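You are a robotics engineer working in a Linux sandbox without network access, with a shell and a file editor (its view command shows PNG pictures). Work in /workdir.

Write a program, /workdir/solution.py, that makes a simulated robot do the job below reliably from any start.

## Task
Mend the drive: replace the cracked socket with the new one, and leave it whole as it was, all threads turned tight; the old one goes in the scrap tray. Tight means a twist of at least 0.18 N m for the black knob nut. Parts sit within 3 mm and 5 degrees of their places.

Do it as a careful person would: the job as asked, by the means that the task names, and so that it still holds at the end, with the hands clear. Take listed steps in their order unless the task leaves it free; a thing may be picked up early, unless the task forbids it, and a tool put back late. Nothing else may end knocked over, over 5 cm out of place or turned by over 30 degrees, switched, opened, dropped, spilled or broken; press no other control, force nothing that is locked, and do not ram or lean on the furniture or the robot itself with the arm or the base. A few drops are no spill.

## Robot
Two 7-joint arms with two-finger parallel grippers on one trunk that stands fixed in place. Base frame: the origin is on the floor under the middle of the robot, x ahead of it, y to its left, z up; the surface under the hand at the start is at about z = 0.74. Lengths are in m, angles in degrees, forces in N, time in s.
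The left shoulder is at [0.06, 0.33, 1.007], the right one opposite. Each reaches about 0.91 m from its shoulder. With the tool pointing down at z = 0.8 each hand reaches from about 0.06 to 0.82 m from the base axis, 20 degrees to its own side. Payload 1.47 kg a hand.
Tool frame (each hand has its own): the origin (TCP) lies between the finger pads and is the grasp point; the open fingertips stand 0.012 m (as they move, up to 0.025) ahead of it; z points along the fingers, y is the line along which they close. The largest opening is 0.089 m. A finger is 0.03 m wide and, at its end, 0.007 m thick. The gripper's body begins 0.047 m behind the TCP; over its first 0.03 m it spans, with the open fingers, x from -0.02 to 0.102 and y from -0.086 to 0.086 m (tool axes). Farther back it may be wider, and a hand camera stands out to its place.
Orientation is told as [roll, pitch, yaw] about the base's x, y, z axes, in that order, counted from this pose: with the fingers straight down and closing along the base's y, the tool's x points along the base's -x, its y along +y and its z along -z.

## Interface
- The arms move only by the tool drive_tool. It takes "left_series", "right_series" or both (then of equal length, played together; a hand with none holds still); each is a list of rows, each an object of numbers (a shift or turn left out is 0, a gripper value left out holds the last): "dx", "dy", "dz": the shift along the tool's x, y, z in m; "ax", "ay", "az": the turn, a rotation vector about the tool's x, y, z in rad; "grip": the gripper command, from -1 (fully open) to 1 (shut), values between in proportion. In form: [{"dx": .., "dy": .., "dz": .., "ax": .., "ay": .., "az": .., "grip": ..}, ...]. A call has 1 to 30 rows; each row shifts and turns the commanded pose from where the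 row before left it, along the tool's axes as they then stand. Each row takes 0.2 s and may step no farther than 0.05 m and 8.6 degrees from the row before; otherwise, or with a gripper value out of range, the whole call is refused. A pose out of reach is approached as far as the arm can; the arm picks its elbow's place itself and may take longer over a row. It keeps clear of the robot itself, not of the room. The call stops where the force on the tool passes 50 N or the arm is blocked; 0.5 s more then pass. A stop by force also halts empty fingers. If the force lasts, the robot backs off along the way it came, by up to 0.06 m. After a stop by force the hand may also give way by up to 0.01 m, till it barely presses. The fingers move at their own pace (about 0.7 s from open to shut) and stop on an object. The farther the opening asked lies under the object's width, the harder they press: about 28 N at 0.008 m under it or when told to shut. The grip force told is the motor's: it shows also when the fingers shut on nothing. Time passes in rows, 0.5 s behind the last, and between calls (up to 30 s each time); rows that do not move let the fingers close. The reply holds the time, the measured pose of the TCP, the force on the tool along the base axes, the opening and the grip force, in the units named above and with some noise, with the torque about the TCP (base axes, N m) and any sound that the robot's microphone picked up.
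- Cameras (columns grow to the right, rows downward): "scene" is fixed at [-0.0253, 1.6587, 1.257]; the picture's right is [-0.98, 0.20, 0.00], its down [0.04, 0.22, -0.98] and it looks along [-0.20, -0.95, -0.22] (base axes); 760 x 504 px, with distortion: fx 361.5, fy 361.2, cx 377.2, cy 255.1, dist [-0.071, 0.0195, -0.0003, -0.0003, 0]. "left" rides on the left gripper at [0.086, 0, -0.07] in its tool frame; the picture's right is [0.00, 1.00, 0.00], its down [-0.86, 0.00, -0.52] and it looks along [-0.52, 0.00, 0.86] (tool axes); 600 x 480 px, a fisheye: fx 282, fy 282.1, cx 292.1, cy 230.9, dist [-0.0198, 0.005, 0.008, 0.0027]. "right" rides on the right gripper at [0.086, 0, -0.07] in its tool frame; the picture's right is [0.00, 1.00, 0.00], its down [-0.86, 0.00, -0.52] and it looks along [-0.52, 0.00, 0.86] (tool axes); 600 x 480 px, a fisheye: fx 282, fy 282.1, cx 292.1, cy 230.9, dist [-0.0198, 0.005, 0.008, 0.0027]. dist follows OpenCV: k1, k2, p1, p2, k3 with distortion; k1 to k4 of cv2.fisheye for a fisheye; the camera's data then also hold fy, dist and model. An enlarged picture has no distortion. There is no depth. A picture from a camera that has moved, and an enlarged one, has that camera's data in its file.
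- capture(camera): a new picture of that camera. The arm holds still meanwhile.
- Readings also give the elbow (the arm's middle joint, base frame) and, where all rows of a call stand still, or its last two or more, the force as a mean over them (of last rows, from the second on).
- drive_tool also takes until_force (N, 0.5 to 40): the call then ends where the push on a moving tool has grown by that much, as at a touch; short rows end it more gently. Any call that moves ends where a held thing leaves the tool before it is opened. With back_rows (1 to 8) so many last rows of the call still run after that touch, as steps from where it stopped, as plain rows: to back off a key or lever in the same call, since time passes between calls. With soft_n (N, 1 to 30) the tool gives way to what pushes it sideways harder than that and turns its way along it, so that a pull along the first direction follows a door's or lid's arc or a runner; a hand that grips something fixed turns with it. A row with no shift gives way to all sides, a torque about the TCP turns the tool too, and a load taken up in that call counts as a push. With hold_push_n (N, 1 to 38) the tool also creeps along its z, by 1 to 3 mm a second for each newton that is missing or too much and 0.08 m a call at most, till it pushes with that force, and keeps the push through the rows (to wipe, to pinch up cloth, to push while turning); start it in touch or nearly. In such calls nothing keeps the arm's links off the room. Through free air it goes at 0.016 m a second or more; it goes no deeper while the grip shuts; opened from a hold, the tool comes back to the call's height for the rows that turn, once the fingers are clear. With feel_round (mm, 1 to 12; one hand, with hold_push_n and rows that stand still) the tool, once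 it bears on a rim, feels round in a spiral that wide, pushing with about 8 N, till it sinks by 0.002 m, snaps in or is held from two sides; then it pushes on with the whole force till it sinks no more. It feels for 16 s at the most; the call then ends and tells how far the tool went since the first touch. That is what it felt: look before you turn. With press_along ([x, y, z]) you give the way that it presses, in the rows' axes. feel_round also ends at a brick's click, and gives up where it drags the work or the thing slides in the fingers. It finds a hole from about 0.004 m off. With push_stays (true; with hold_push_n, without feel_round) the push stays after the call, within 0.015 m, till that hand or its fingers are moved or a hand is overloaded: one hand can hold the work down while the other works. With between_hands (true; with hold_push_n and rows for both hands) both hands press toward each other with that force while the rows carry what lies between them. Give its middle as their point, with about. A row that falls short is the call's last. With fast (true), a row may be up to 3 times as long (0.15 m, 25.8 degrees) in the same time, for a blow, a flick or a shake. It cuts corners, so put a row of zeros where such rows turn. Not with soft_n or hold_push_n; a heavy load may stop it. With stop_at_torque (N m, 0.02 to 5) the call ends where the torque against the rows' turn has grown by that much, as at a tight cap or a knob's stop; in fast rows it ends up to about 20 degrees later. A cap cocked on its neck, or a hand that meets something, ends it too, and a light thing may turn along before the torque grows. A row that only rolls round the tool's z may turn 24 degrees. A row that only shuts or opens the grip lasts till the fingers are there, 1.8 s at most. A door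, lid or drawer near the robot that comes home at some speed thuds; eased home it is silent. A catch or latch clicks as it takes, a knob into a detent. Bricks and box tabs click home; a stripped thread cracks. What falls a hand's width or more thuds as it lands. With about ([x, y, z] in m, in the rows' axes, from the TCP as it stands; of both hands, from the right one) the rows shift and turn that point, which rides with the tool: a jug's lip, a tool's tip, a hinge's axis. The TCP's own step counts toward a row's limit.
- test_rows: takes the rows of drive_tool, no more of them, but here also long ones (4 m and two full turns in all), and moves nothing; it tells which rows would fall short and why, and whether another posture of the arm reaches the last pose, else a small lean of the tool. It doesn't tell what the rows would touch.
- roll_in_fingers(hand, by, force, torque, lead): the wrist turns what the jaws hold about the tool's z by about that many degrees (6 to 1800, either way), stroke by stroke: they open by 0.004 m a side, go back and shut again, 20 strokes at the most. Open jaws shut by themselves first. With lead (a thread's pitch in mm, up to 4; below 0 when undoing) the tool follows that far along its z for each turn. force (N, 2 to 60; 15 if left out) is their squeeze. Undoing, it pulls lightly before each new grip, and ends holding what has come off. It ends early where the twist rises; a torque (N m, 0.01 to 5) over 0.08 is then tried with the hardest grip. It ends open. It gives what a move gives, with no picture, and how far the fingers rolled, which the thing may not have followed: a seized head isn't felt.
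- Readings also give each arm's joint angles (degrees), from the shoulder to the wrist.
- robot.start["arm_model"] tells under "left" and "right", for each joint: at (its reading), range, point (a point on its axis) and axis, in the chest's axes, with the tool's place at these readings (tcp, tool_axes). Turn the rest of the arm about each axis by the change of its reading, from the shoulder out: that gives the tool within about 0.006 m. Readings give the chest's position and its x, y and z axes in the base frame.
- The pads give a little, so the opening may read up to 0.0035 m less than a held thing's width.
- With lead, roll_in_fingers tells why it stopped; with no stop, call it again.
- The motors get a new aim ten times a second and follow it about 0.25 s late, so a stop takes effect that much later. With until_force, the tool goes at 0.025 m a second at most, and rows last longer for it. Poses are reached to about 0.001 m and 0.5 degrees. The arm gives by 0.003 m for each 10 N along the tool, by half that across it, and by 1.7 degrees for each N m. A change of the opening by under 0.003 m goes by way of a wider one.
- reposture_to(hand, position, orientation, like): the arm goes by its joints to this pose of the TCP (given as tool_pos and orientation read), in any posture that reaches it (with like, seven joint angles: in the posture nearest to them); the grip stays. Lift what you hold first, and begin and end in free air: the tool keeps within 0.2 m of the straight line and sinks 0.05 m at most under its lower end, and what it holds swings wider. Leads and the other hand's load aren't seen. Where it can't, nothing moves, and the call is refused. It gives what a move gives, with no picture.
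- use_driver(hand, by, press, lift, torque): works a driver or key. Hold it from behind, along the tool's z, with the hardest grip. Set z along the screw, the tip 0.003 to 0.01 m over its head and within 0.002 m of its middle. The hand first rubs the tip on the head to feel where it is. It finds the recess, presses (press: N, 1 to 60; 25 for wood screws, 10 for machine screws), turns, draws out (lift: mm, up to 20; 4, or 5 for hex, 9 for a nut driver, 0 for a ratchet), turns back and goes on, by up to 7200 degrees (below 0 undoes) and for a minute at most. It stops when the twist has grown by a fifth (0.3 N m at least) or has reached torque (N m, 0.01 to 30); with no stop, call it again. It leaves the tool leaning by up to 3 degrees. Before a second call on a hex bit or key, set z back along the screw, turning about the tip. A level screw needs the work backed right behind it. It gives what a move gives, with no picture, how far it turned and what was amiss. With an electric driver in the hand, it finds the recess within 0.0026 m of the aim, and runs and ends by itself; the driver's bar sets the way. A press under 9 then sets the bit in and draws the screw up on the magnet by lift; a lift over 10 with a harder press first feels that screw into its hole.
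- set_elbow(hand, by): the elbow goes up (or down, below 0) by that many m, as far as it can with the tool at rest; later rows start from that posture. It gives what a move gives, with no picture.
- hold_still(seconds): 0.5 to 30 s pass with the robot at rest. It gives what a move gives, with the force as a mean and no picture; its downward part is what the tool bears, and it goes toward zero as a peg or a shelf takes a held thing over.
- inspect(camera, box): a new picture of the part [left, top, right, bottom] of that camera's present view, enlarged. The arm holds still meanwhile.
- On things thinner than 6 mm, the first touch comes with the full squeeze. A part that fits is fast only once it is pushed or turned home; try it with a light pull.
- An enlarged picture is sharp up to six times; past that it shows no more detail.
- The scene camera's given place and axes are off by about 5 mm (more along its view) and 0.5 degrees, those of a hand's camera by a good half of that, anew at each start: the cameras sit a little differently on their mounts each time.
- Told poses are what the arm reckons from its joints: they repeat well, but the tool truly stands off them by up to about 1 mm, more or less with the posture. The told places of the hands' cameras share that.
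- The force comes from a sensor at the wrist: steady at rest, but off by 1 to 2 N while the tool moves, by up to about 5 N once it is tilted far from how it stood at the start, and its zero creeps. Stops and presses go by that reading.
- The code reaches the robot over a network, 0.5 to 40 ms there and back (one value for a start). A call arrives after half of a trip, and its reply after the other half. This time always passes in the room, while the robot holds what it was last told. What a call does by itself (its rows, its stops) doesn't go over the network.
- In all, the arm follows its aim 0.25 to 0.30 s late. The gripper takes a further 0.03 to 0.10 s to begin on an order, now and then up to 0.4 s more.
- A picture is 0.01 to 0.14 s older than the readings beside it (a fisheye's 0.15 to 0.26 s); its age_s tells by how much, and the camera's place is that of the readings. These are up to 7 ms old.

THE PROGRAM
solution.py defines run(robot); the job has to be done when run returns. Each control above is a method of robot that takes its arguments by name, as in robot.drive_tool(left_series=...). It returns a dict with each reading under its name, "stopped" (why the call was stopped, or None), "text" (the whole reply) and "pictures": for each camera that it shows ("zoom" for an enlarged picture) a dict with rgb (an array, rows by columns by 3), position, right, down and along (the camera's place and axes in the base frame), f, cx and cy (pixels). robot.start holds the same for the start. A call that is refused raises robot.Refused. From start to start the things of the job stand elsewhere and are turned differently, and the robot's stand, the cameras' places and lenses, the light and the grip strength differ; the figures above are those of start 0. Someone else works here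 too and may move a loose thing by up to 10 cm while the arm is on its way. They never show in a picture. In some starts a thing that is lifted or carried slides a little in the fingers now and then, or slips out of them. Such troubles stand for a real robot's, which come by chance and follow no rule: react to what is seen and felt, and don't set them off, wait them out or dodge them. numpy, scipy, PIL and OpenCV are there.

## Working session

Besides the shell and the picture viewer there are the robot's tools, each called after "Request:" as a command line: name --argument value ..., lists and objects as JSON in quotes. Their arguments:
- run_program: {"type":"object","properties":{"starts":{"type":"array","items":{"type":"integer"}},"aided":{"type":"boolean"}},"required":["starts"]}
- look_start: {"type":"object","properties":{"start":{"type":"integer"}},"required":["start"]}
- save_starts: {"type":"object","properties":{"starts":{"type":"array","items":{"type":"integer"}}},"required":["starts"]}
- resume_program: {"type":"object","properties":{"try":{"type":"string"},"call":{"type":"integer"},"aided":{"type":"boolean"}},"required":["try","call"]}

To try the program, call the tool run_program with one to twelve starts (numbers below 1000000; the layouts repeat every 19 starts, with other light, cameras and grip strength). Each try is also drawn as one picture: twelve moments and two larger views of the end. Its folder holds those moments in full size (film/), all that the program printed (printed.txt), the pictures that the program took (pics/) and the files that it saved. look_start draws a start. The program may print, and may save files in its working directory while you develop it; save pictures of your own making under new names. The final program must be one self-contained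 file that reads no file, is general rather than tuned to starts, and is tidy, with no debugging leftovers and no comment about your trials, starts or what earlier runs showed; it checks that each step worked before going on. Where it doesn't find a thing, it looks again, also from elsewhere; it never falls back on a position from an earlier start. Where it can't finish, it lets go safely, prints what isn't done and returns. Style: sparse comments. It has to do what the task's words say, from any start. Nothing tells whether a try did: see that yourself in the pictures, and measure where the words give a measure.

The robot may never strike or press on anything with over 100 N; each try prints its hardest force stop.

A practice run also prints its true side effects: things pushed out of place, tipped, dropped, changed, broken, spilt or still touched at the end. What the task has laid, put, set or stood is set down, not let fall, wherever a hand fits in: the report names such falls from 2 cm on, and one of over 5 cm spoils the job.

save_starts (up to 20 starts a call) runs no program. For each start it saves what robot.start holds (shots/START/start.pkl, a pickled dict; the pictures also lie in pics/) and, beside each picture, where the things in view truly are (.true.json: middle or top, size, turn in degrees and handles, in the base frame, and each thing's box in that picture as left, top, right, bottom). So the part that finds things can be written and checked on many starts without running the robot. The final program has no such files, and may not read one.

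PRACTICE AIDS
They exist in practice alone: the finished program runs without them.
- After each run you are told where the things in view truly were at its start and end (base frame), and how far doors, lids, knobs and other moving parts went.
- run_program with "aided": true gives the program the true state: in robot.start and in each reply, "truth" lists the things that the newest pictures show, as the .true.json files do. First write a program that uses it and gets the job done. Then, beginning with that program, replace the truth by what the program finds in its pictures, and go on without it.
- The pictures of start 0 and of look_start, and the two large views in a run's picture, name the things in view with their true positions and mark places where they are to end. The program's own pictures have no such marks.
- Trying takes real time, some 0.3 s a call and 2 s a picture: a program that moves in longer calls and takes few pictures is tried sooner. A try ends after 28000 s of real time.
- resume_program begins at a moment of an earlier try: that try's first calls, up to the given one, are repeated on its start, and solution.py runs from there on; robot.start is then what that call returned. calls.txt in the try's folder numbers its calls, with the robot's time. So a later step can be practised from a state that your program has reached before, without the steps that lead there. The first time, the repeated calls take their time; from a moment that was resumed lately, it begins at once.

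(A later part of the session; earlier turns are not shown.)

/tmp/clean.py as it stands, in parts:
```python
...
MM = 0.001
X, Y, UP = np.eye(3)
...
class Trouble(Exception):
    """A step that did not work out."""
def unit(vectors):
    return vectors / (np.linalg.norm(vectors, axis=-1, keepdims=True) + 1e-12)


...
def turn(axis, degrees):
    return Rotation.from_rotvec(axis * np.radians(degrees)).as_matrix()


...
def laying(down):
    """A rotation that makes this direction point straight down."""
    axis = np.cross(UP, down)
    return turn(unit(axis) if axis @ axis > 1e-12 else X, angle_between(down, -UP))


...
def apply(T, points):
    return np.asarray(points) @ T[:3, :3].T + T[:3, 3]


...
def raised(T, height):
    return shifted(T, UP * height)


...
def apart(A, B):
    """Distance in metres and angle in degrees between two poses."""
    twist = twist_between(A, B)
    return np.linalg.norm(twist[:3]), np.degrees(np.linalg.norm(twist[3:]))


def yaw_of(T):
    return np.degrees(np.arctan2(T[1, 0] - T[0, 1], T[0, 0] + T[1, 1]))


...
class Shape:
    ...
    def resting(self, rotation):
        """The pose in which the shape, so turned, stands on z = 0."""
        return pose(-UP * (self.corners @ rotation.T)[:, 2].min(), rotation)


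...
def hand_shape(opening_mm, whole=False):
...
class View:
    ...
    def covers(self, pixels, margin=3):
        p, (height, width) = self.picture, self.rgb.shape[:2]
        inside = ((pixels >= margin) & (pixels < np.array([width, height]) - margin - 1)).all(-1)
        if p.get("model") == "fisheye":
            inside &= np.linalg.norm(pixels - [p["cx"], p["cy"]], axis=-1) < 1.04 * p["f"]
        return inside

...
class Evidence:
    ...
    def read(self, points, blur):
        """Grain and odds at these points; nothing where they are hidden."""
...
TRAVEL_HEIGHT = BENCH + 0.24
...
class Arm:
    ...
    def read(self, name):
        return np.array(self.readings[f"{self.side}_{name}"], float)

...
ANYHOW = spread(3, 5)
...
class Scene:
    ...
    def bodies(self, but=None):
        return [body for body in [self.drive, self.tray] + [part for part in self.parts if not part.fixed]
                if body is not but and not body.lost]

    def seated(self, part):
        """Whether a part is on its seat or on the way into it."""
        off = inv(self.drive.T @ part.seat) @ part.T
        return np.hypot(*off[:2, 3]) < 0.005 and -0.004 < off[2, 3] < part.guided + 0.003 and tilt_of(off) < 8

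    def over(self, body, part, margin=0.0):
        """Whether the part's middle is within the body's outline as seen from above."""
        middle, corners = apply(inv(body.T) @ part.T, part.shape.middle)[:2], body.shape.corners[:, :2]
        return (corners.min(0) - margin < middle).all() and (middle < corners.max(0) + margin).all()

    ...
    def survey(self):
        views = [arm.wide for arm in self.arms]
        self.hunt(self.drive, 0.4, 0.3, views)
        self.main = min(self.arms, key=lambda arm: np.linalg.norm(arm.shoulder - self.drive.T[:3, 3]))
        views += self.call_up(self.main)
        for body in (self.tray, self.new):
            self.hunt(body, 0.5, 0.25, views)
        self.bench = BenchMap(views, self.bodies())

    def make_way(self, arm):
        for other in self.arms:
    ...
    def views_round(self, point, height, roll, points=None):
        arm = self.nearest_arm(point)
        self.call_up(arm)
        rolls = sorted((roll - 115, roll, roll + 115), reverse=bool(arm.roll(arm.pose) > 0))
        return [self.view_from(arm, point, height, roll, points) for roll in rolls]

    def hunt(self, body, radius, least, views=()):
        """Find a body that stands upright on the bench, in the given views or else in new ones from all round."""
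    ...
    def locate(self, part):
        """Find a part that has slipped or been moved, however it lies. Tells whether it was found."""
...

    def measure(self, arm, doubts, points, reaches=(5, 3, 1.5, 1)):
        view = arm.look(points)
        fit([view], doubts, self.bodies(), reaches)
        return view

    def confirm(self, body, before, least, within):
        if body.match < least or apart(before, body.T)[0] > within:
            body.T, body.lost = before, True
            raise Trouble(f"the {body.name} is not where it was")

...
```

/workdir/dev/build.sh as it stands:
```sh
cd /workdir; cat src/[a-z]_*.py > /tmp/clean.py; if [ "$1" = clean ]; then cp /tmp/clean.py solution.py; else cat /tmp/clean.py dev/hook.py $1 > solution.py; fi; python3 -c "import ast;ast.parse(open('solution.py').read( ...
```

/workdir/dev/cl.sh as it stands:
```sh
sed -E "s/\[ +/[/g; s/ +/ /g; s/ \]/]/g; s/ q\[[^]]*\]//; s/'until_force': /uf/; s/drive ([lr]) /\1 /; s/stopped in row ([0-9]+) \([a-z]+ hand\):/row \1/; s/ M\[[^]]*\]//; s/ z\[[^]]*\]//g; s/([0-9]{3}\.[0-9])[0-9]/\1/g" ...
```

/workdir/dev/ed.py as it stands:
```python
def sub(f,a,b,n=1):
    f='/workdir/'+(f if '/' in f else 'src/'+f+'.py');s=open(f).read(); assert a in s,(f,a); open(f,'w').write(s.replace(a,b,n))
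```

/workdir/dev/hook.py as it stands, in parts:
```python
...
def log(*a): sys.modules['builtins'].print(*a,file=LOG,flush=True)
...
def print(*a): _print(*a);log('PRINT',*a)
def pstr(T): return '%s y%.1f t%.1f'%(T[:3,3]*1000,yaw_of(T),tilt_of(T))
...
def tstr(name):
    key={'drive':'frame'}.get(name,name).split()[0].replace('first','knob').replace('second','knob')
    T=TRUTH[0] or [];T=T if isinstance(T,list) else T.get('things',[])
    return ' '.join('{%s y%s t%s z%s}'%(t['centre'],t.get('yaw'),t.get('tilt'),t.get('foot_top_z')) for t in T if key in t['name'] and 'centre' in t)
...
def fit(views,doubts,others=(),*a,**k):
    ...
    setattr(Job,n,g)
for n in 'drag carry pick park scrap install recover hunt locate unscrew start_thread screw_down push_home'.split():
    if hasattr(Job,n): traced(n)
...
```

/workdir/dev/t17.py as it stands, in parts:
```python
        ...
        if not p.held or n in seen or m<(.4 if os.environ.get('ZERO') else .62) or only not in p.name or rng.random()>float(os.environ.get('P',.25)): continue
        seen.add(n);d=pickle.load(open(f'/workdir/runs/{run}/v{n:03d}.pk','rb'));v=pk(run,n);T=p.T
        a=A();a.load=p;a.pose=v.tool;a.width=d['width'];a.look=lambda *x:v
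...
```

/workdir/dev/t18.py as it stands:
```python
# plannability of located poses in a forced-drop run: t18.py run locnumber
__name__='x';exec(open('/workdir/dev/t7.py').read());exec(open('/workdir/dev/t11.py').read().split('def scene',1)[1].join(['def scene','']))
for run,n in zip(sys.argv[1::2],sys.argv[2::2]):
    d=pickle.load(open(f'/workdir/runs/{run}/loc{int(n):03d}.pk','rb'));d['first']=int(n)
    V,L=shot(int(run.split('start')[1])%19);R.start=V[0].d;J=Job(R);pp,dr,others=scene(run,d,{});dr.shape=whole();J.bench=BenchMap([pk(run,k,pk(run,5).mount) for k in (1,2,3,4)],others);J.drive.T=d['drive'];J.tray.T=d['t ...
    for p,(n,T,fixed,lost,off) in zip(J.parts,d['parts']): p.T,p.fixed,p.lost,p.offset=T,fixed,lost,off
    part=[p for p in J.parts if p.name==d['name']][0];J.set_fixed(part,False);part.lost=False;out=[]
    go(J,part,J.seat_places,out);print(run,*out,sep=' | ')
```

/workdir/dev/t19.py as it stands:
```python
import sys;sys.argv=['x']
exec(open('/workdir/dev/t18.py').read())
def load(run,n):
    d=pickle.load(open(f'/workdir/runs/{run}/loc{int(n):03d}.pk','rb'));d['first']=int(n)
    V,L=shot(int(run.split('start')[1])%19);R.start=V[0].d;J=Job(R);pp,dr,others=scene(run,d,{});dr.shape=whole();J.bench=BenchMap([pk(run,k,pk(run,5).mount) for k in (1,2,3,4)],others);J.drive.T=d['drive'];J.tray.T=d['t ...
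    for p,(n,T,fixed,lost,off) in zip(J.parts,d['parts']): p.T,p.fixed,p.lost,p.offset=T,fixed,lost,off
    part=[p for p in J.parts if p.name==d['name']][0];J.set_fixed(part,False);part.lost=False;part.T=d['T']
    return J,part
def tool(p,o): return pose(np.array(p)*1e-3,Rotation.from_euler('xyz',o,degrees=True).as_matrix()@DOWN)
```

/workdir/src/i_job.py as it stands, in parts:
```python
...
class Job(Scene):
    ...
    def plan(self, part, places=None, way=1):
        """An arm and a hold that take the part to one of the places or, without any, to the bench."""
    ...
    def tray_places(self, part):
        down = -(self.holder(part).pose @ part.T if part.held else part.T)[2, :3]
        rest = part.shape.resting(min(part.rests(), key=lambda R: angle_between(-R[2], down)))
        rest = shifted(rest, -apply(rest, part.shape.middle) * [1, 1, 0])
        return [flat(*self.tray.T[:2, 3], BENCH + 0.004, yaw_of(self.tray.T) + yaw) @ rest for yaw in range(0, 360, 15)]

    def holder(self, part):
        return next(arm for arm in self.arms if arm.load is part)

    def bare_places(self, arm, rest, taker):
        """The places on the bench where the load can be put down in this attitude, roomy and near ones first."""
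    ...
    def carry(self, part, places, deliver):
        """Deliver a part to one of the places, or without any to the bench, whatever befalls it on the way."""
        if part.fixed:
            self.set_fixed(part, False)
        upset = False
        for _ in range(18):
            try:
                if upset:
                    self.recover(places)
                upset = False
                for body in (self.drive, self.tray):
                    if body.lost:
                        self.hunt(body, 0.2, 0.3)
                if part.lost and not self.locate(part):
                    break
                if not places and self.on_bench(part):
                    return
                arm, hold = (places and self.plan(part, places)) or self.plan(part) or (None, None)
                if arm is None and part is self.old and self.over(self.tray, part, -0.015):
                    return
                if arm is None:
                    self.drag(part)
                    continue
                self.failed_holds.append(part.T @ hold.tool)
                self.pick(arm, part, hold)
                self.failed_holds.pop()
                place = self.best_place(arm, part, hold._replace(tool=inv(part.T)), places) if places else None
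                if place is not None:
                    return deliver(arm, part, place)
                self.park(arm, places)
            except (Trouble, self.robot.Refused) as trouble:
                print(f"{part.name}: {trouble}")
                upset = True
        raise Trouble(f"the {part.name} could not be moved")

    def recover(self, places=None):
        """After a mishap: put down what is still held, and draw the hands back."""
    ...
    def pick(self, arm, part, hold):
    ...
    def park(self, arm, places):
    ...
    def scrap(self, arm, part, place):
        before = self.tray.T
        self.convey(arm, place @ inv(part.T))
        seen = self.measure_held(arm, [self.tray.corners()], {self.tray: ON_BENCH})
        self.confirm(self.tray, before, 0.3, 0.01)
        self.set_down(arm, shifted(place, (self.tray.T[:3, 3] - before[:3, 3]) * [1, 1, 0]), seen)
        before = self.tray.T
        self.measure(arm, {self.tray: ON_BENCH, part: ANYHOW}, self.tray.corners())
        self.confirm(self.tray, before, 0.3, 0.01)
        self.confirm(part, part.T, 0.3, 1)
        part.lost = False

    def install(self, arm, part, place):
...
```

```bash
cd /workdir; cat > dev/t31.py <<'EOF'
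import sys
exec(open('/workdir/dev/t19.py').read())
for f in sorted(glob.glob('/workdir/runs/029_*/loc*.pk')):
    run,n=f.split('/')[-2],int(f[-6:-3])
    if '132' in run and n>95 or '121' in run and n>110: continue
    try: J,part=load(run,n)
    except Exception as e: print(run,n,'ERR',e);continue
    V=[pk(run,k) for k in (n,n+1,n+2)];spot=part.T[:3,3];part.lost=True;out=[]
    T=pickle.load(open(f'/workdir/runs/{run}/v{n:03d}.pk','rb'))['truth'];T=T if isinstance(T,list) else T.get('things',[])
    for b in J.bodies(part):
        d=np.linalg.norm((apply(b.T,b.shape.middle)-spot)[:2])
        if b is J.drive or d>0.12+b.shape.radius: continue
        b4=b.T;fit(V,{b:ANYHOW},J.bodies(),(4,2,1))
        key=b.name.split()[0].replace('first','knob').replace('second','knob')
        e=min([np.linalg.norm(np.array(t['centre'][:2])-apply(b4,b.shape.middle)[:2]) for t in T if key in t['name'] and 'centre' in t],default=-1e-3)
        out.append('%s%s m%.2f d%.1f e%.0f'%('*' if b.match<.4 or apart(b4,b.T)[0]>.004 else '',b.name[:6],b.match,1e3*apart(b4,b.T)[0],1e3*e));b.T=b4
    print(run,n,part.name[:6],*out,sep=' | ',flush=True)
EOF
python3 dev/t31.py
```

```text
029_start121 | 18 | guard
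029_start121 | 27 | spring | guard m0.72 d1.1 e1
029_start121 | 50 | cracke | scrap  m0.62 d3.1 e1 | second m0.40 d1.5 e1 | keeper m0.84 d2.2 e1
029_start121 | 70 | keeper | second m0.44 d1.2 e1 | guard m0.60 d2.5 e1
029_start121 | 108 | guard
029_start123 | 33 | keeper | *second m0.31 d1.6 e1 | guard m0.68 d1.3 e1
029_start123 | 47 | new so | scrap  m0.45 d1.0 e1 | *second m0.32 d1.2 e1 | keeper m0.82 d2.5 e1 | cracke m0.55 d1.8 e1
029_start123 | 57 | new so | scrap  m0.58 d0.7 e1
029_start123 | 95 | guard
029_start129 | 8 | first 
029_start129 | 23 | spring
029_start129 | 33 | spring
029_start129 | 43 | spring
029_start129 | 53 | spring
029_start130 | 86 | first 
029_start130 | 101 | first 
029_start131 | 23 | spring | guard m0.74 d0.9 e2
029_start131 | 36 | keeper | *second m0.29 d0.5 e2 | guard m0.78 d1.4 e2
029_start131 | 50 | cracke | guard m0.72 d1.8 e2 | spring m0.61 d0.9 e1
029_start131 | 60 | cracke | guard m0.80 d1.5 e2
029_start131 | 82 | cracke | *scrap  m0.31 d1.0 e23
029_start131 | 89 | cracke | *scrap  m0.31 d2.1 e21
029_start131 | 96 | cracke | *scrap  m0.35 d4.8 e19
029_start131 | 103 | cracke | *scrap  m0.34 d3.9 e18
029_start131 | 110 | cracke | *scrap  m0.37 d2.8 e16
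029_start131 | 117 | cracke | *scrap  m0.38 d2.8 e15
029_start131 | 124 | cracke | *scrap  m0.38 d3.7 e14
029_start132 | 38 | cracke | scrap  m0.53 d2.6 e1 | keeper m0.78 d0.9 e1 | new so m0.56 d2.1 e2
029_start132 | 64 | motor | *first  m0.11 d0.8 e7 | *guard m-0.34 d0.2 e90 | spring m0.61 d1.0 e1
029_start132 | 74 | motor | *guard m-0.24 d1.2 e58
029_start132 | 92 | spring | *first  m0.09 d0.9 e7 | *second m0.34 d0.8 e1 | *guard m-0.28 d1.5 e59
029_start133 | 23 | spring | second m0.53 d1.2 e2 | guard m0.77 d1.6 e1
029_start133 | 32 | motor | *first  m0.12 d1.4 e49 | guard m0.78 d1.0 e1
029_start133 | 46 | cracke | scrap  m0.59 d2.0 e1 | spring m0.57 d1.2 e1 | keeper m0.89 d1.2 e1
029_start133 | 84 | spring | second m0.50 d1.2 e2 | guard m0.76 d2.0 e1
029_start133 | 90 | spring | second m0.48 d1.1 e2 | guard m0.80 d1.7 e1
029_start133 | 103 | spring | scrap  m0.57 d1.9 e1 | second m0.41 d1.4 e2
029_start133 | 111 | spring | scrap  m0.54 d1.9 e1 | *second m0.39 d1.4 e2
029_start133 | 139 | first 
029_start134 | 23 | spring | new so m0.60 d0.6 e2
029_start134 | 42 | cracke | scrap  m0.64 d2.3 e1 | second m0.45 d1.3 e1 | keeper m0.82 d1.6 e1
029_start134 | 52 | cracke | second m0.40 d1.2 e1 | spring m0.41 d2.0 e1 | keeper m0.86 d0.8 e1 | new so m0.67 d1.4 e2
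029_start134 | 61 | cracke | scrap  m0.56 d2.3 e1 | second m0.43 d1.2 e1 | *keeper m0.32 d2.0 e5 | new so m0.61 d2.4 e2
029_start134 | 82 | keeper | guard m0.71 d2.3 e1
029_start134 | 112 | spring | scrap  m0.70 d3.5 e2 | *second m0.40 d1.5 e1
029_start134 | 131 | spring | scrap  m0.66 d2.9 e2 | second m0.41 d1.2 e1
029_start134 | 149 | spring | scrap  m0.69 d3.2 e2 | second m0.43 d1.3 e1
```

```bash
cd /workdir; python3 - <<'EOF'
exec(open('/workdir/dev/ed.py').read())
sub('h_scene','''    def measure(self, arm, doubts, points''','''    def take_stock(self, spot, but):
        """Look whether the loose things round the spot of a mishap still lie where they did."""
        near = [body for body in self.bodies(but) if body is not self.drive
                and np.hypot(*(apply(body.T, body.shape.middle) - spot)[:2]) < 0.12 + body.shape.radius]
        views = self.views_round(spot, TRAVEL_HEIGHT + 0.04, 0) if near else ()
        for body in near:
            before = body.T
            fit(views, {body: ANYHOW}, self.bodies(), (4, 2, 1))
            shift, body.T = apart(before, body.T)[0], before
            if body is self.tray:
                if body.match < 0.45 or shift > 0.005:
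                    self.hunt(body, 0.15, 0.3, views)
            elif body.match < 0.25 or shift > 0.005:
                self.locate(body)

    def measure(self, arm, doubts, points''')
sub('h_scene','''            self.hunt(body, 0.5, 0.25, views)
''','''            self.hunt(body, 0.5, 0.25, views)
        if self.tray.match < 0.5:
            self.hunt(self.tray, 0.1, 0.3)
''')
sub('h_scene','''    def seated(self, part):''','''    def whereabouts(self, part):
        """The part's pose in the base frame, in a hand or not."""
        return next((arm.pose @ part.T for arm in self.arms if arm.load is part), part.T)

    def seated(self, part):''')
sub('i_job','''-(self.holder(part).pose @ part.T if part.held else part.T)[2, :3]''','''-self.whereabouts(part)[2, :3]''')
sub('i_job','''    def holder(self, part):
        return next(arm for arm in self.arms if arm.load is part)

''','')
sub('i_job','''        upset = False
        for _ in range(18):
            try:
                if upset:
                    self.recover(places)
                upset = False
                for body in (self.drive, self.tray):
                    if body.lost:
                        self.hunt(body, 0.2, 0.3)
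                if part.lost and not self.locate(part):
                    break
''','''        mishap = None
        for _ in range(18):
            try:
                if mishap is not None:
                    self.recover(places)
                for body in (self.drive, self.tray):
                    if body.lost:
                        self.hunt(body, 0.2, 0.3)
                if part.lost and not self.locate(part):
                    break
                if mishap is not None:
                    self.take_stock(mishap, part)
                    mishap = None
''')
sub('i_job','''                upset = True
''','''                mishap = apply(self.whereabouts(part), part.shape.middle) if mishap is None else mishap
''')
sub('i_job','''        self.confirm(part, part.T, 0.3, 1)
        part.lost = False
''','''        part.lost = part.match < 0.3 or not self.over(self.tray, part, -0.015)
        if part.lost:
            raise Trouble("it is not seen to lie in the tray")
''')
sub('dev/hook.py',"'drag carry","'take_stock drag carry")
EOF
grep -n holder src/* dev/*.py
cat > dev/x_guard.py <<'EOF'
def steps(self):
    yield 'survey',self.survey
    def tray():
        log('NOTE tray survey m%.2f'%self.tray.match,pstr(self.tray.T),tstr('scrap'))
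        self.hunt(self.tray,0.1,0.3);log('NOTE tray above m%.2f'%self.tray.match,pstr(self.tray.T),tstr('scrap'))
        self.hunt(self.tray,0.15,0.3,self.views_round(self.tray.T[:3,3]+[.05,.05,0],TRAVEL_HEIGHT+.04,0));log('NOTE tray round m%.2f'%self.tray.match,pstr(self.tray.T),tstr('scrap'))
    yield 'tray',tray
    for p in self.covers[:3]: yield 'off',partial(self.carry,p,None,None)
    g=self.covers[2];seed=int(abs(self.arms[0].wide.rgb.sum()))
    def flip(goal):
        def att(tool,opening):
            approach,hand=tool[:3,2],apply(tool,hand_shape(round(opening/MM),True).corners);o=[]
            for gl in goal:
                down=turn(unit(np.cross(approach,gl)),61)@approach;T=g.shape.resting(laying(down))
                if tool[:3,0]@down<.35: o.append((1e4*max(0,.0015-apply(T,hand)[:,2].min()),raised(T,max(0,.0015-apply(T,hand)[:,2].min()))))
            return sorted(o,key=lambda x:x[0]) or [(9999,np.eye(4))]
        g.attitudes=att
        arm,hold=self.plan(g);self.pick(arm,g,hold);self.park(arm,None);del g.attitudes
        self.locate(g)
    yield 'side',partial(flip,[Y,-Y])
    if seed%2: yield 'top',partial(flip,[UP])
    yield 'on',partial(self.carry,g,self.seat_places,self.install)
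Job.steps=steps
EOF
bash dev/build.sh dev/x_guard.py
```

```text
1991 solution.py
```

Request:
run_program --starts '[127,131,2,129,11,121]' --aided true

```text
start 127: the program ran to its end; ended at 501 s after 271 calls; force stops 0; side effects: none; picture: runs/030_start127/film.png
truly, at the start (base frame, m): drive frame middle [0.656, 0.112, 0.805], turned -110.0 degrees; new socket middle [0.547, -0.215, 0.752], turned 101.0 degrees; keeper block middle [0.646, 0.065, 0.846], turned -110.0 degrees; drive motor middle [0.658, 0.142, 0.816], turned -110.0 degrees; pulley guard middle [0.662, 0.11, 0.872], turned -110.0 degrees; tension spring pack middle [0.608, 0.1, 0.864], turned -110.0 degrees; black knob nut middle [0.698, 0.208, 0.873], turned -110.0 degrees; black knob nut middle [0.627, 0.011, 0.873], turned -110.0 degrees; cracked socket middle [0.652, 0.082, 0.828], turned -110.0 degrees; scrap tray top [0.753, -0.293, 0.744], turned -88.0 degrees
truly, at the end (base frame, m): drive frame middle [0.655, 0.112, 0.805], turned -110.0 degrees; new socket middle [0.547, -0.215, 0.752], turned 101.0 degrees; keeper block middle [0.645, 0.065, 0.846], turned -110.0 degrees; drive motor middle [0.657, 0.142, 0.816], turned -110.0 degrees; pulley guard middle [0.661, 0.11, 0.872], turned -110.0 degrees; tension spring pack middle [0.607, 0.101, 0.864], turned -110.0 degrees; black knob nut middle [0.7, 0.311, 0.75], turned 162.0 degrees; black knob nut middle [0.581, -0.08, 0.75], turned -20.0 degrees; cracked socket middle [0.651, 0.082, 0.828], turned -110.0 degrees; scrap tray top [0.753, -0.293, 0.744], turned -88.0 degrees
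The drive is mended.

start 131: the program ran to its end; ended at 625 s after 321 calls; force stops 0; side effects: none; picture: runs/030_start131/film.png
truly, at the start (base frame, m): drive frame middle [0.644, 0.135, 0.805], turned -13.0 degrees; new socket middle [0.683, -0.171, 0.752], turned -175.0 degrees; keeper block middle [0.692, 0.13, 0.846], turned -13.0 degrees; drive motor middle [0.614, 0.133, 0.816], turned -13.0 degrees; pulley guard middle [0.645, 0.141, 0.872], turned -13.0 degrees; tension spring pack middle [0.661, 0.088, 0.864], turned -13.0 degrees; black knob nut middle [0.543, 0.165, 0.873], turned -13.0 degrees; black knob nut middle [0.747, 0.117, 0.873], turned -13.0 degrees; cracked socket middle [0.674, 0.134, 0.828], turned -13.0 degrees; scrap tray top [0.789, -0.315, 0.744], turned -78.0 degrees
truly, at the end (base frame, m): drive frame middle [0.643, 0.135, 0.805], turned -13.0 degrees; new socket middle [0.683, -0.171, 0.752], turned -175.0 degrees; keeper block middle [0.692, 0.13, 0.846], turned -13.0 degrees; drive motor middle [0.614, 0.133, 0.816], turned -13.0 degrees; pulley guard middle [0.646, 0.141, 0.872], turned -13.0 degrees; tension spring pack middle [0.661, 0.088, 0.864], turned -13.0 degrees; black knob nut middle [0.537, 0.296, 0.75], turned 106.0 degrees; black knob nut middle [0.717, 0.266, 0.75], turned 0.0 degrees; cracked socket middle [0.674, 0.135, 0.828], turned -13.0 degrees; scrap tray top [0.789, -0.315, 0.744], turned -78.0 degrees
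The drive is mended.

start 2: the program ran to its end; ended at 520 s after 282 calls; force stops 0; side effects: none; picture: runs/030_start2/film.png
truly, at the start (base frame, m): drive frame middle [0.601, 0.149, 0.805], turned -81.0 degrees; new socket middle [0.424, 0.09, 0.752], turned -81.0 degrees; keeper block middle [0.614, 0.102, 0.846], turned -81.0 degrees; drive motor middle [0.588, 0.176, 0.816], turned -81.0 degrees; pulley guard middle [0.607, 0.15, 0.872], turned -81.0 degrees; tension spring pack middle [0.564, 0.116, 0.864], turned -81.0 degrees; black knob nut middle [0.592, 0.254, 0.873], turned -81.0 degrees; black knob nut middle [0.623, 0.046, 0.873], turned -81.0 degrees; cracked socket middle [0.612, 0.121, 0.828], turned -81.0 degrees; scrap tray top [0.553, -0.223, 0.744], turned -86.0 degrees; scrap tray middle [0.553, -0.223, 0.752], turned -89.0 degrees
truly, at the end (base frame, m): drive frame middle [0.599, 0.149, 0.805], turned -81.0 degrees; new socket middle [0.424, 0.09, 0.752], turned -81.0 degrees; keeper block middle [0.613, 0.103, 0.846], turned -81.0 degrees; drive motor middle [0.587, 0.176, 0.816], turned -81.0 degrees; pulley guard middle [0.606, 0.149, 0.872], turned -81.0 degrees; tension spring pack middle [0.563, 0.115, 0.864], turned -81.0 degrees; black knob nut middle [0.596, 0.356, 0.75], turned 38.0 degrees; black knob nut middle [0.611, -0.051, 0.75], turned -22.0 degrees; cracked socket middle [0.61, 0.121, 0.828], turned -81.0 degrees; scrap tray top [0.553, -0.223, 0.744], turned -86.0 degrees
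The drive is mended.

start 129: the program ran to its end; ended at 536 s after 295 calls; force stops 0; side effects: none; picture: runs/030_start129/film.png
truly, at the start (base frame, m): drive frame middle [0.612, 0.194, 0.805], turned -123.0 degrees; new socket middle [0.592, -0.038, 0.752], turned -113.0 degrees; keeper block middle [0.591, 0.15, 0.846], turned -123.0 degrees; drive motor middle [0.62, 0.222, 0.816], turned -123.0 degrees; pulley guard middle [0.617, 0.19, 0.872], turned -123.0 degrees; tension spring pack middle [0.562, 0.193, 0.864], turned -123.0 degrees; black knob nut middle [0.675, 0.278, 0.873], turned -123.0 degrees; black knob nut middle [0.559, 0.102, 0.873], turned -123.0 degrees; cracked socket middle [0.601, 0.165, 0.828], turned -123.0 degrees; scrap tray top [0.555, -0.249, 0.744], turned -90.0 degrees; scrap tray middle [0.555, -0.249, 0.752], turned -92.0 degrees
truly, at the end (base frame, m): drive frame middle [0.611, 0.194, 0.805], turned -124.0 degrees; new socket middle [0.592, -0.038, 0.752], turned -113.0 degrees; keeper block middle [0.59, 0.15, 0.846], turned -124.0 degrees; drive motor middle [0.62, 0.222, 0.816], turned -124.0 degrees; pulley guard middle [0.617, 0.19, 0.872], turned -124.0 degrees; tension spring pack middle [0.561, 0.194, 0.864], turned -124.0 degrees; black knob nut middle [0.715, 0.37, 0.75], turned -179.0 degrees; black knob nut middle [0.491, 0.024, 0.75], turned 120.0 degrees; cracked socket middle [0.6, 0.166, 0.828], turned -124.0 degrees; scrap tray top [0.555, -0.249, 0.744], turned -90.0 degrees
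guard: the fingers met something on the way to it
The drive is mended.

start 11: the program ran to its end; ended at 626 s after 333 calls; force stops 0; side effects: none; picture: runs/030_start11/film.png
truly, at the start (base frame, m): drive frame middle [0.658, 0.081, 0.805], turned -65.0 degrees; new socket middle [0.48, -0.063, 0.752], turned -143.0 degrees; keeper block middle [0.684, 0.041, 0.846], turned -65.0 degrees; drive motor middle [0.638, 0.104, 0.816], turned -65.0 degrees; pulley guard middle [0.664, 0.084, 0.872], turned -65.0 degrees; tension spring pack middle [0.632, 0.039, 0.864], turned -65.0 degrees; black knob nut middle [0.619, 0.179, 0.873], turned -65.0 degrees; black knob nut middle [0.708, -0.011, 0.873], turned -65.0 degrees; cracked socket middle [0.676, 0.057, 0.828], turned -65.0 degrees; scrap tray top [0.583, -0.245, 0.744], turned -117.0 degrees; scrap tray middle [0.583, -0.245, 0.752], turned -120.0 degrees
truly, at the end (base frame, m): drive frame middle [0.657, 0.081, 0.805], turned -65.0 degrees; new socket middle [0.48, -0.063, 0.752], turned -143.0 degrees; keeper block middle [0.683, 0.04, 0.846], turned -65.0 degrees; drive motor middle [0.637, 0.103, 0.816], turned -65.0 degrees; pulley guard middle [0.663, 0.084, 0.872], turned -65.0 degrees; tension spring pack middle [0.631, 0.039, 0.864], turned -65.0 degrees; black knob nut middle [0.567, 0.265, 0.75], turned 25.0 degrees; black knob nut middle [0.596, -0.066, 0.75], turned -7.0 degrees; cracked socket middle [0.675, 0.057, 0.828], turned -65.0 degrees; scrap tray top [0.583, -0.245, 0.744], turned -117.0 degrees
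The drive is mended.

start 121: the program ran to its end; ended at 483 s after 267 calls; force stops 0; side effects: none; picture: runs/030_start121/film.png
truly, at the start (base frame, m): drive frame middle [0.574, 0.179, 0.805], turned -152.0 degrees; new socket middle [0.449, -0.222, 0.752], turned -54.0 degrees; keeper block middle [0.535, 0.15, 0.846], turned -152.0 degrees; drive motor middle [0.595, 0.2, 0.816], turned -152.0 degrees; pulley guard middle [0.577, 0.173, 0.872], turned -152.0 degrees; tension spring pack middle [0.53, 0.202, 0.864], turned -152.0 degrees; black knob nut middle [0.669, 0.223, 0.873], turned -152.0 degrees; black knob nut middle [0.484, 0.123, 0.873], turned -152.0 degrees; cracked socket middle [0.551, 0.159, 0.828], turned -152.0 degrees; scrap tray top [0.665, -0.208, 0.744], turned -79.0 degrees; scrap tray middle [0.665, -0.208, 0.752], turned -82.0 degrees
truly, at the end (base frame, m): drive frame middle [0.573, 0.18, 0.805], turned -152.0 degrees; new socket middle [0.449, -0.222, 0.752], turned -54.0 degrees; keeper block middle [0.533, 0.151, 0.846], turned -152.0 degrees; drive motor middle [0.594, 0.2, 0.816], turned -152.0 degrees; pulley guard middle [0.577, 0.173, 0.872], turned -152.0 degrees; tension spring pack middle [0.529, 0.203, 0.864], turned -152.0 degrees; black knob nut middle [0.73, 0.326, 0.75], turned -62.0 degrees; black knob nut middle [0.536, 0.01, 0.75], turned 120.0 degrees; cracked socket middle [0.55, 0.16, 0.828], turned -152.0 degrees; scrap tray top [0.665, -0.208, 0.744], turned -79.0 degrees
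The drive is mended.
```

```bash
cd /workdir; for r in runs/030_*; do echo $r; grep -E "NOTE|PRINT|find .*scrap|take_stock|thud" $r/log.txt | sed 's/ q\[.*\]//' | cut -c1-170; done
```

```text
runs/030_start11
  find [0, 0, 1, 2, 3, 4] scrap tray True m0.62 [ 581.97 -241.76  738.92] y59.7 t0.0 5.3s
NOTE tray survey m0.62 [ 581.97 -241.76  738.92] y59.7 t0.0 
  find [5] scrap tray True m0.56 [ 584.94 -240.57  739.76] y61.0 t0.0 0.6s
NOTE tray above m0.56 [ 584.94 -240.57  739.76] y61.0 t0.0 {[0.583, -0.245, 0.752] y-120.0 t0 z[0.74, 0.765]}
  find [10, 11, 12] scrap tray True m0.50 [ 584.15 -242.61  739.67] y60.5 t0.0 1.9s
NOTE tray round m0.50 [ 584.15 -242.61  739.67] y60.5 t0.0 {[0.583, -0.245, 0.752] y-120.0 t0 z[0.74, 0.765]}
NOTE located True guard [656.82 412.89 739.98] y-56.3 t0.3 m0.85 {[0.657, 0.412, 0.754] y-56.0 t0 z[0.74, 0.769]} loc037
PRINT The drive is mended.
runs/030_start121
  find [0, 0, 1, 2, 3, 4] scrap tray True m0.66 [ 663.55 -208.88  740.  ] y97.9 t0.1 12.2s
NOTE tray survey m0.66 [ 663.55 -208.88  740.  ] y97.9 t0.1 
  find [5] scrap tray True m0.49 [ 663.35 -209.64  739.73] y98.4 t0.0 0.5s
NOTE tray above m0.49 [ 663.35 -209.64  739.73] y98.4 t0.0 {[0.665, -0.208, 0.752] y-82.0 t0 z[0.74, 0.765]}
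  find [10, 11, 12] scrap tray True m0.62 [ 666.38 -208.23  739.07] y98.2 t0.0 1.7s
NOTE tray round m0.62 [ 666.38 -208.23  739.07] y98.2 t0.0 {[0.665, -0.208, 0.752] y-82.0 t0 z[0.74, 0.765]}
NOTE located True guard [476.19 388.66 740.23] y-112.6 t0.6 m0.89 {[0.476, 0.389, 0.754] y-112.0 t0 z[0.74, 0.769]} loc037
PRINT The drive is mended.
runs/030_start127
  find [0, 0, 1, 2, 3, 4] scrap tray True m0.70 [ 749.94 -293.64  739.84] y89.3 t0.1 11.8s
NOTE tray survey m0.70 [ 749.94 -293.64  739.84] y89.3 t0.1 
  find [5] scrap tray True m0.55 [ 751.8  -292.83  739.88] y89.2 t0.0 0.6s
NOTE tray above m0.55 [ 751.8  -292.83  739.88] y89.2 t0.0 {[0.753, -0.293, 0.752] y-91.0 t0 z[0.74, 0.765]}
  find [10, 11, 12] scrap tray True m0.64 [ 753.51 -292.26  739.92] y89.3 t0.0 1.8s
NOTE tray round m0.64 [ 753.51 -292.26  739.92] y89.3 t0.0 {[0.753, -0.293, 0.752] y-91.0 t0 z[0.74, 0.765]}
NOTE located True guard [490.66 267.84 740.27] y-85.2 t0.9 m0.83 {[0.491, 0.268, 0.754] y-85.0 t0 z[0.74, 0.769]} loc037
PRINT The drive is mended.
runs/030_start129
  find [0, 0, 1, 2, 3, 4] scrap tray True m0.66 [ 556.31 -249.19  739.03] y87.8 t0.1 5.5s
NOTE tray survey m0.66 [ 556.31 -249.19  739.03] y87.8 t0.1 
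  find [5] scrap tray True m0.52 [ 553.17 -250.36  739.34] y87.6 t0.0 1.1s
NOTE tray above m0.52 [ 553.17 -250.36  739.34] y87.6 t0.0 {[0.555, -0.249, 0.752] y-92.0 t0 z[0.74, 0.765]}
  find [10, 11, 12] scrap tray True m0.55 [ 555.62 -248.69  739.03] y87.7 t0.0 1.8s
NOTE tray round m0.55 [ 555.62 -248.69  739.03] y87.7 t0.0 {[0.555, -0.249, 0.752] y-92.0 t0 z[0.74, 0.765]}
NOTE located True guard [599.31 549.87 740.11] y-159.9 t0.3 m0.89 {[0.6, 0.549, 0.754] y-160.0 t0 z[0.74, 0.769]} loc037
PRINT guard: the fingers met something on the way to it
NOTE located True guard [638.77 597.5  740.04] y-159.8 t0.5 m0.92 {[0.639, 0.597, 0.754] y-160.0 t0 z[0.74, 0.769]} loc044
> take_stock  guard (real 551)
PRINT The drive is mended.
runs/030_start131
  find [0, 0, 1, 2, 3, 4] scrap tray True m0.39 [ 771.48 -306.18  738.85] y9.9 t0.0 4.9s
  find [5] scrap tray True m0.66 [ 787.61 -315.52  740.18] y99.1 t0.0 0.7s
NOTE tray survey m0.66 [ 787.61 -315.52  740.18] y99.1 t0.0 {[0.789, -0.315, 0.752] y-81.0 t0 z[0.74, 0.765]}
  find [6] scrap tray True m0.62 [ 788.11 -318.1   739.61] y99.1 t0.0 0.7s
NOTE tray above m0.62 [ 788.11 -318.1   739.61] y99.1 t0.0 {[0.789, -0.315, 0.752] y-81.0 t0 z[0.74, 0.765]}
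  find [11, 12, 13] scrap tray True m0.63 [ 788.13 -315.77  739.74] y99.4 t0.1 1.7s
NOTE tray round m0.63 [ 788.13 -315.77  739.74] y99.4 t0.1 {[0.789, -0.315, 0.752] y-81.0 t0 z[0.74, 0.765]}
NOTE located True guard [562.19  24.95 741.63] y-7.7 t0.2 m0.81 {[0.564, 0.025, 0.754] y-8.0 t0 z[0.74, 0.769]} loc038
PRINT The drive is mended.
runs/030_start2
  find [0, 0, 1, 2, 3, 4] scrap tray True m0.38 [ 556.14 -233.61  739.33] y91.3 t0.1 10.2s
  find [5] scrap tray True m0.70 [ 546.38 -224.38  740.65] y91.0 t0.0 1.4s
NOTE tray survey m0.70 [ 546.38 -224.38  740.65] y91.0 t0.0 {[0.553, -0.223, 0.752] y-89.0 t0 z[0.74, 0.765]}
  find [6] scrap tray True m0.56 [ 546.11 -225.08  740.4 ] y91.0 t0.0 0.6s
NOTE tray above m0.56 [ 546.11 -225.08  740.4 ] y91.0 t0.0 {[0.553, -0.223, 0.752] y-89.0 t0 z[0.74, 0.765]}
  find [11, 12, 13] scrap tray True m0.56 [ 552.5  -223.43  738.77] y91.0 t0.0 1.8s
NOTE tray round m0.56 [ 552.5  -223.43  738.77] y91.0 t0.0 {[0.553, -0.223, 0.752] y-89.0 t0 z[0.74, 0.765]}
NOTE located True guard [585.09 454.58 739.8 ] y16.6 t0.2 m0.80 {[0.584, 0.454, 0.754] y17.0 t0 z[0.74, 0.769]} loc038
PRINT The drive is mended.
```

```bash
cd /workdir; n=$(grep -n "NOTE located" runs/030_start11/log.txt | head -1 | cut -d: -f1); sed -n $((n-48)),$((n-14))p runs/030_start11/log.txt | bash dev/cl.sh 190
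```

```text
 c269 l t509 n1 p[670.5 310.2 775.1] o[0.1 0. 145.] F[0.43 -0.16 -0.33] w53.2 
 c270 l t511 n7 p[669.6 310.6 844.9] o[0.1 0. 145.] F[0.5 -0.1 -0.5] w53.2 
 fit [27] guard m0.87 [670.5 310.0 740.1] y-35.2 t0.1 d[-0.11 0.43 -0.75 -0.03 -0.01 -0.13] | 
 true {[0.671, 0.309, 0.754] y-35.0 t0}
> pick left guard lean 13 w37 (real 628)
 c272 l t512 n3 p[688.7 297.7 842.] o[-0.1 -13. 144.9] F[0.5 -0.2 -0.5] w53.2 
 fit [28] guard m0.78 [670.7 310.0 740.1] y-35.3 t0.0 d[0.13 -0.01 0.13 0. 0.03 -0.04] | 
 true {[0.671, 0.309, 0.754] y-35.0 t0}
 c274 l t516 n16 {uf5.0} p[675. 307.1 773.3] o[0. -13. 144.9] F[0.3 0. -0.2] w53.2 
 fit [29] guard m0.87 [670.6 309.6 740.9] y-35.2 t0.2 d[-0.08 -0.38 0.9 -0.21 -0.04 0.11] | 
 true {[0.671, 0.309, 0.754] y-35.0 t0}
 c276 l t518 n1 p[674.9 307.1 773.4] o[0. -13. 144.4] F[0.51 -0.29 -0.26] w37.2 
 c277 l t520 n5 {uf15} p[675.2 307. 789.] o[-0.1 -13. 144.4] F[0.5 -0.3 -0.9] w37.2 
 fit [30] guard m0.81 [2.35 0.37 32.81] r[0.2 -13.3 179.7] d[-0.34 -0.02 -0.85 -0.11 0.28 0.01] | 
 true {[0.671, 0.309, 0.77] y-35.0 t0}
 held True [2.35 0.37 32.81] r[0.2 -13.3 179.7] d[-0.34 -0.02 -0.85 -0.11 0.28 0.01]
> park left (real 643)
 c279 l t524 n8 p[657.4 308.2 1039.1] o[0. -13. 144.4] F[0.5 -0.2 -1.5] w37.2 
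 c280 repos l t526 n0 p[633.7 395.5 1039.7] o[-30.1 -0.3 137.2] F[0.8 -0.3 -0.8] w37.2 
 c281 repos l t527 n0 p[633.9 395. 1039.1] o[-60.9 -0.4 137.3] F[0.7 -0.3 -1.3] w37.2 
 fit [31] guard m0.74 [2.03 0.26 32.97] r[0.3 -12.8 179.7] d[-0.32 -0.11 0.16 -0.11 -0.43 0.09] | 
 true {[0.645, 0.407, 1.03] y-54.0 t62}
 held True [1.99 0.08 32.9] r[0. -12.8 179.5] d[-0.35 -0.29 0.09 0.14 -0.47 -0.17]
 c283 l t535 n30 {uf5.0} p[633.9 396.7 903.4] o[-60.9 -0.1 136.5] F[0.5 -0.5 -1.2] w37.2 
 c284 l t541 n26 {uf5.0} p[635. 396.9 786.4] o[-60.9 -0.1 136.5] F[0.8 -0.3 -0.8] w37.2 
 c285 l t542 n4 {uf3} p[633.5 395.6 780.6] o[-61. -0.5 136.9] F[0.9 0. 0.2] w37.2 
 c286 l t543 n1 p[633.7 395.9 781.] o[-60.9 0. 136.9] F[1.01 0.17 0.72] w52.8 
 c287 l t545 n7 p[592.1 350.5 813.8] o[-61.1 -0.6 136.9] F[1. -0.4 -0.3] w53.2 
 c288 l t546 n5 p[591.6 350.7 980.6] o[-61.1 -0.6 136.9] F[0.8 -0.5 -0.7] w53.2 
 c289 repos l t548 n0 p[591.9 351.2 980.4] o[-29.9 -0.4 136.7] F[0.9 -0.3 -0.5] w53.2 
 c290 repos l t551 n0 p[643.3 432.2 1020.] o[-0.1 0.2 -56.8] F[1. 0. -0.5] w53.2 
 c291 l t552 n1 p[643.3 432.3 1019.9] o[-0.1 0.2 -56.8] F[0.75 -0.06 -0.54] w75.2 
 c292 l t553 n3 p[643.5 432. 1019.6] o[0.2 -0.2 -56.8] F[0.6 0.04 -0.43] w75.2 
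 c294 repos l t556 n0 p[674.1 418.4 1020.2] o[0.1 -0.1 -171.8] F[0.6 -0.2 -0.3] w75.2 
 c295 l t558 n3 p[674.1 418.4 1020.3] o[0.1 -0.1 -171.7] F[0.63 -0.04 -0.31] w75.2 
```

```bash
cd /workdir; python3 - <<'EOF'
exec(open('/workdir/dev/ed.py').read())
sub('h_scene','''            self.hunt(self.tray, 0.1, 0.3)
''','''            self.hunt(self.tray, 0.1, 0.3, self.views_round(self.tray.T[:3, 3], TRAVEL_HEIGHT + 0.04, 0))
''')
sub('dev/x_guard.py',"    yield 'tray',tray\n","")
sub('dev/x_guard.py',"gl)),61)","gl)),78)")
sub('dev/x_guard.py',"if seed%2:","if yaw_of(self.arms[0].wide.tool)%0.2>0.1 or seed%2:")
EOF
bash dev/build.sh dev/x_guard.py; grep "NOTE located True guard" runs/029_start121/log.txt | cut -c1-200 | head -5
```

```text
1990 solution.py
NOTE located True guard [544.15 260.43 772.23] y-151.5 t153.0 m0.81 {[0.547, 0.256, 0.76] y-151.0 t158 z[0.74, 0.781]} loc023
NOTE located True guard [569.   556.15 767.99] y-133.2 t176.7 m0.72  loc113
NOTE located True guard [564.51 579.34 758.35] y-178.8 t89.1 m0.84 {[0.565, 0.565, 0.758] y-179.0 t90 z[0.74, 0.777]} loc123
NOTE located True guard [601.57 524.3  757.97] y-155.0 t89.5 m0.82 {[0.608, 0.512, 0.758] y-155.0 t90 z[0.74, 0.777]} loc133
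NOTE located True guard [642.61 529.26 758.71] y-141.4 t89.3 m0.80 {[0.652, 0.518, 0.758] y-141.0 t90 z[0.74, 0.777]} loc143
```

Request:
run_program --starts '[131,2,129,121]' --aided true

```text
start 131: the program ran to its end; ended at 808 s after 410 calls; force stops 0; side effects: none; picture: runs/031_start131/film.png
truly, at the start (base frame, m): drive frame middle [0.644, 0.135, 0.805], turned -13.0 degrees; new socket middle [0.683, -0.171, 0.752], turned -175.0 degrees; keeper block middle [0.692, 0.13, 0.846], turned -13.0 degrees; drive motor middle [0.614, 0.133, 0.816], turned -13.0 degrees; pulley guard middle [0.645, 0.141, 0.872], turned -13.0 degrees; tension spring pack middle [0.661, 0.088, 0.864], turned -13.0 degrees; black knob nut middle [0.543, 0.165, 0.873], turned -13.0 degrees; black knob nut middle [0.747, 0.117, 0.873], turned -13.0 degrees; cracked socket middle [0.674, 0.134, 0.828], turned -13.0 degrees; scrap tray top [0.789, -0.315, 0.744], turned -78.0 degrees
truly, at the end (base frame, m): drive frame middle [0.643, 0.135, 0.805], turned -13.0 degrees; new socket middle [0.683, -0.171, 0.752], turned -175.0 degrees; keeper block middle [0.692, 0.13, 0.846], turned -13.0 degrees; drive motor middle [0.614, 0.133, 0.816], turned -13.0 degrees; pulley guard middle [0.646, 0.141, 0.872], turned -13.0 degrees; tension spring pack middle [0.661, 0.088, 0.864], turned -13.0 degrees; black knob nut middle [0.551, 0.296, 0.75], turned 105.0 degrees; black knob nut middle [0.717, 0.266, 0.75], turned -31.0 degrees; cracked socket middle [0.674, 0.135, 0.828], turned -13.0 degrees; scrap tray top [0.789, -0.315, 0.744], turned -78.0 degrees
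guard: it found no way there; nothing moved
The drive is mended.

start 2: the program ran to its end; ended at 429 s after 231 calls; force stops 0; side effects: none; picture: runs/031_start2/film.png
truly, at the start (base frame, m): drive frame middle [0.601, 0.149, 0.805], turned -81.0 degrees; new socket middle [0.424, 0.09, 0.752], turned -81.0 degrees; keeper block middle [0.614, 0.102, 0.846], turned -81.0 degrees; drive motor middle [0.588, 0.176, 0.816], turned -81.0 degrees; pulley guard middle [0.607, 0.15, 0.872], turned -81.0 degrees; tension spring pack middle [0.564, 0.116, 0.864], turned -81.0 degrees; black knob nut middle [0.592, 0.254, 0.873], turned -81.0 degrees; black knob nut middle [0.623, 0.046, 0.873], turned -81.0 degrees; cracked socket middle [0.612, 0.121, 0.828], turned -81.0 degrees; scrap tray top [0.553, -0.223, 0.744], turned -86.0 degrees; scrap tray middle [0.553, -0.223, 0.752], turned -89.0 degrees
truly, at the end (base frame, m): drive frame middle [0.599, 0.149, 0.805], turned -81.0 degrees; new socket middle [0.424, 0.09, 0.752], turned -81.0 degrees; keeper block middle [0.613, 0.103, 0.846], turned -80.0 degrees; drive motor middle [0.586, 0.176, 0.816], turned -80.0 degrees; pulley guard middle [0.802, 0.463, 0.758], turned -85.0 degrees; tension spring pack middle [0.562, 0.116, 0.864], turned -81.0 degrees; black knob nut middle [0.595, 0.355, 0.75], turned 38.0 degrees; black knob nut middle [0.61, -0.05, 0.75], turned -21.0 degrees; cracked socket middle [0.61, 0.121, 0.828], turned -81.0 degrees; scrap tray top [0.553, -0.223, 0.744], turned -86.0 degrees
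Stopped: it slipped out of the fingers. Not done: side; on.

start 129: the program ran to its end; ended at 442 s after 239 calls; force stops 0; side effects: none; picture: runs/031_start129/film.png
truly, at the start (base frame, m): drive frame middle [0.612, 0.194, 0.805], turned -123.0 degrees; new socket middle [0.592, -0.038, 0.752], turned -113.0 degrees; keeper block middle [0.591, 0.15, 0.846], turned -123.0 degrees; drive motor middle [0.62, 0.222, 0.816], turned -123.0 degrees; pulley guard middle [0.617, 0.19, 0.872], turned -123.0 degrees; tension spring pack middle [0.562, 0.193, 0.864], turned -123.0 degrees; black knob nut middle [0.675, 0.278, 0.873], turned -123.0 degrees; black knob nut middle [0.559, 0.102, 0.873], turned -123.0 degrees; cracked socket middle [0.601, 0.165, 0.828], turned -123.0 degrees; scrap tray top [0.555, -0.249, 0.744], turned -90.0 degrees; scrap tray middle [0.555, -0.249, 0.752], turned -92.0 degrees
truly, at the end (base frame, m): drive frame middle [0.611, 0.194, 0.805], turned -124.0 degrees; new socket middle [0.592, -0.038, 0.752], turned -113.0 degrees; keeper block middle [0.59, 0.15, 0.846], turned -124.0 degrees; drive motor middle [0.62, 0.222, 0.816], turned -124.0 degrees; pulley guard middle [0.617, 0.19, 0.872], turned -124.0 degrees; tension spring pack middle [0.561, 0.194, 0.864], turned -124.0 degrees; black knob nut middle [0.715, 0.37, 0.75], turned 179.0 degrees; black knob nut middle [0.506, 0.024, 0.75], turned 119.0 degrees; cracked socket middle [0.6, 0.166, 0.828], turned -124.0 degrees; scrap tray top [0.555, -0.249, 0.744], turned -90.0 degrees
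The drive is mended.

start 121: the program ran to its end; ended at 454 s after 248 calls; force stops 0; side effects: none; picture: runs/031_start121/film.png
truly, at the start (base frame, m): drive frame middle [0.574, 0.179, 0.805], turned -152.0 degrees; new socket middle [0.449, -0.222, 0.752], turned -54.0 degrees; keeper block middle [0.535, 0.15, 0.846], turned -152.0 degrees; drive motor middle [0.595, 0.2, 0.816], turned -152.0 degrees; pulley guard middle [0.577, 0.173, 0.872], turned -152.0 degrees; tension spring pack middle [0.53, 0.202, 0.864], turned -152.0 degrees; black knob nut middle [0.669, 0.223, 0.873], turned -152.0 degrees; black knob nut middle [0.484, 0.123, 0.873], turned -152.0 degrees; cracked socket middle [0.551, 0.159, 0.828], turned -152.0 degrees; scrap tray top [0.665, -0.208, 0.744], turned -79.0 degrees; scrap tray middle [0.665, -0.208, 0.752], turned -82.0 degrees
truly, at the end (base frame, m): drive frame middle [0.573, 0.179, 0.805], turned -152.0 degrees; new socket middle [0.449, -0.222, 0.752], turned -54.0 degrees; keeper block middle [0.534, 0.151, 0.846], turned -152.0 degrees; drive motor middle [0.594, 0.2, 0.816], turned -152.0 degrees; pulley guard middle [0.577, 0.173, 0.872], turned -152.0 degrees; tension spring pack middle [0.529, 0.203, 0.864], turned -152.0 degrees; black knob nut middle [0.73, 0.325, 0.75], turned -63.0 degrees; black knob nut middle [0.491, -0.005, 0.75], turned 120.0 degrees; cracked socket middle [0.55, 0.16, 0.828], turned -152.0 degrees; scrap tray top [0.665, -0.208, 0.744], turned -79.0 degrees
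The drive is mended.
```

```bash
cd /workdir; for r in runs/031_*; do echo $r; grep -E "NOTE|PRINT|find .*scrap|take_stock|thud|> pick .* guard" $r/log.txt | sed 's/ q\[.*\]//' | cut -c1-150; done
```

```text
runs/031_start121
  find [0, 0, 1, 2, 3, 4] scrap tray True m0.67 [ 663.61 -208.69  740.17] y97.9 t0.1 4.0s
> pick left guard lean 0 w37 (real 452)
> pick left guard lean 30 w37 (real 483)
NOTE located True guard [472.59 374.98 740.57] y105.0 t0.1 m0.91 {[0.473, 0.375, 0.754] y105.0 t0 z[0.74, 0.769]} loc029
> pick left guard lean 0 w37 (real 587)
PRINT The drive is mended.
runs/031_start129
  find [0, 0, 1, 2, 3, 4] scrap tray True m0.62 [ 556.68 -248.72  739.41] y87.5 t0.1 5.6s
> pick left guard lean 0 w37 (real 439)
> pick left guard lean 30 w37 (real 469)
NOTE located True guard [542.52 443.52 740.8 ] y-109.0 t0.2 m0.92 {[0.543, 0.443, 0.754] y-109.0 t0 z[0.74, 0.769]} loc029
> pick left guard lean 0 w37 (real 564)
PRINT The drive is mended.
runs/031_start131
  find [0, 0, 1, 2, 3, 4] scrap tray True m0.41 [ 791.06 -328.36  739.16] y98.9 t0.0 8.1s
  find [9, 10, 11] scrap tray True m0.59 [ 788.29 -315.44  739.41] y99.3 t0.0 1.7s
> pick left guard lean 0 w37 (real 676)
> pick left guard lean 0 w37 (real 710)
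NOTE located True guard [ 556.83 -110.52  740.14] y-87.3 t0.1 m0.92 {[0.557, -0.11, 0.754] y-87.0 t0 z[0.74, 0.769]} loc036
> pick left guard lean 0 w37 (real 790)
NOTE located True guard [604.35  11.21 758.27] y4.6 t90.5 m0.83 {[0.606, -0.003, 0.758] y5.0 t90 z[0.74, 0.777]} loc046
> pick left guard lean 0 w29 (real 885)
PRINT guard: it found no way there; nothing moved
NOTE located True guard [625.41 411.48 740.38] y3.3 t0.1 m0.87 {[0.626, 0.413, 0.754] y3.0 t0 z[0.74, 0.769]} loc056
> take_stock  guard (real 990)
> pick left guard lean 0 w37 (real 990)
PRINT The drive is mended.
runs/031_start2
  find [0, 0, 1, 2, 3, 4] scrap tray True m0.46 [ 555.79 -232.8   736.15] y91.2 t0.1 7.0s
  find [9, 10, 11] scrap tray True m0.54 [ 552.68 -223.35  739.12] y91.1 t0.0 1.6s
> pick left guard lean 0 w37 (real 515)
> pick left guard lean 30 w37 (real 553)
PRINT Stopped: it slipped out of the fingers. Not done: side; on.
```

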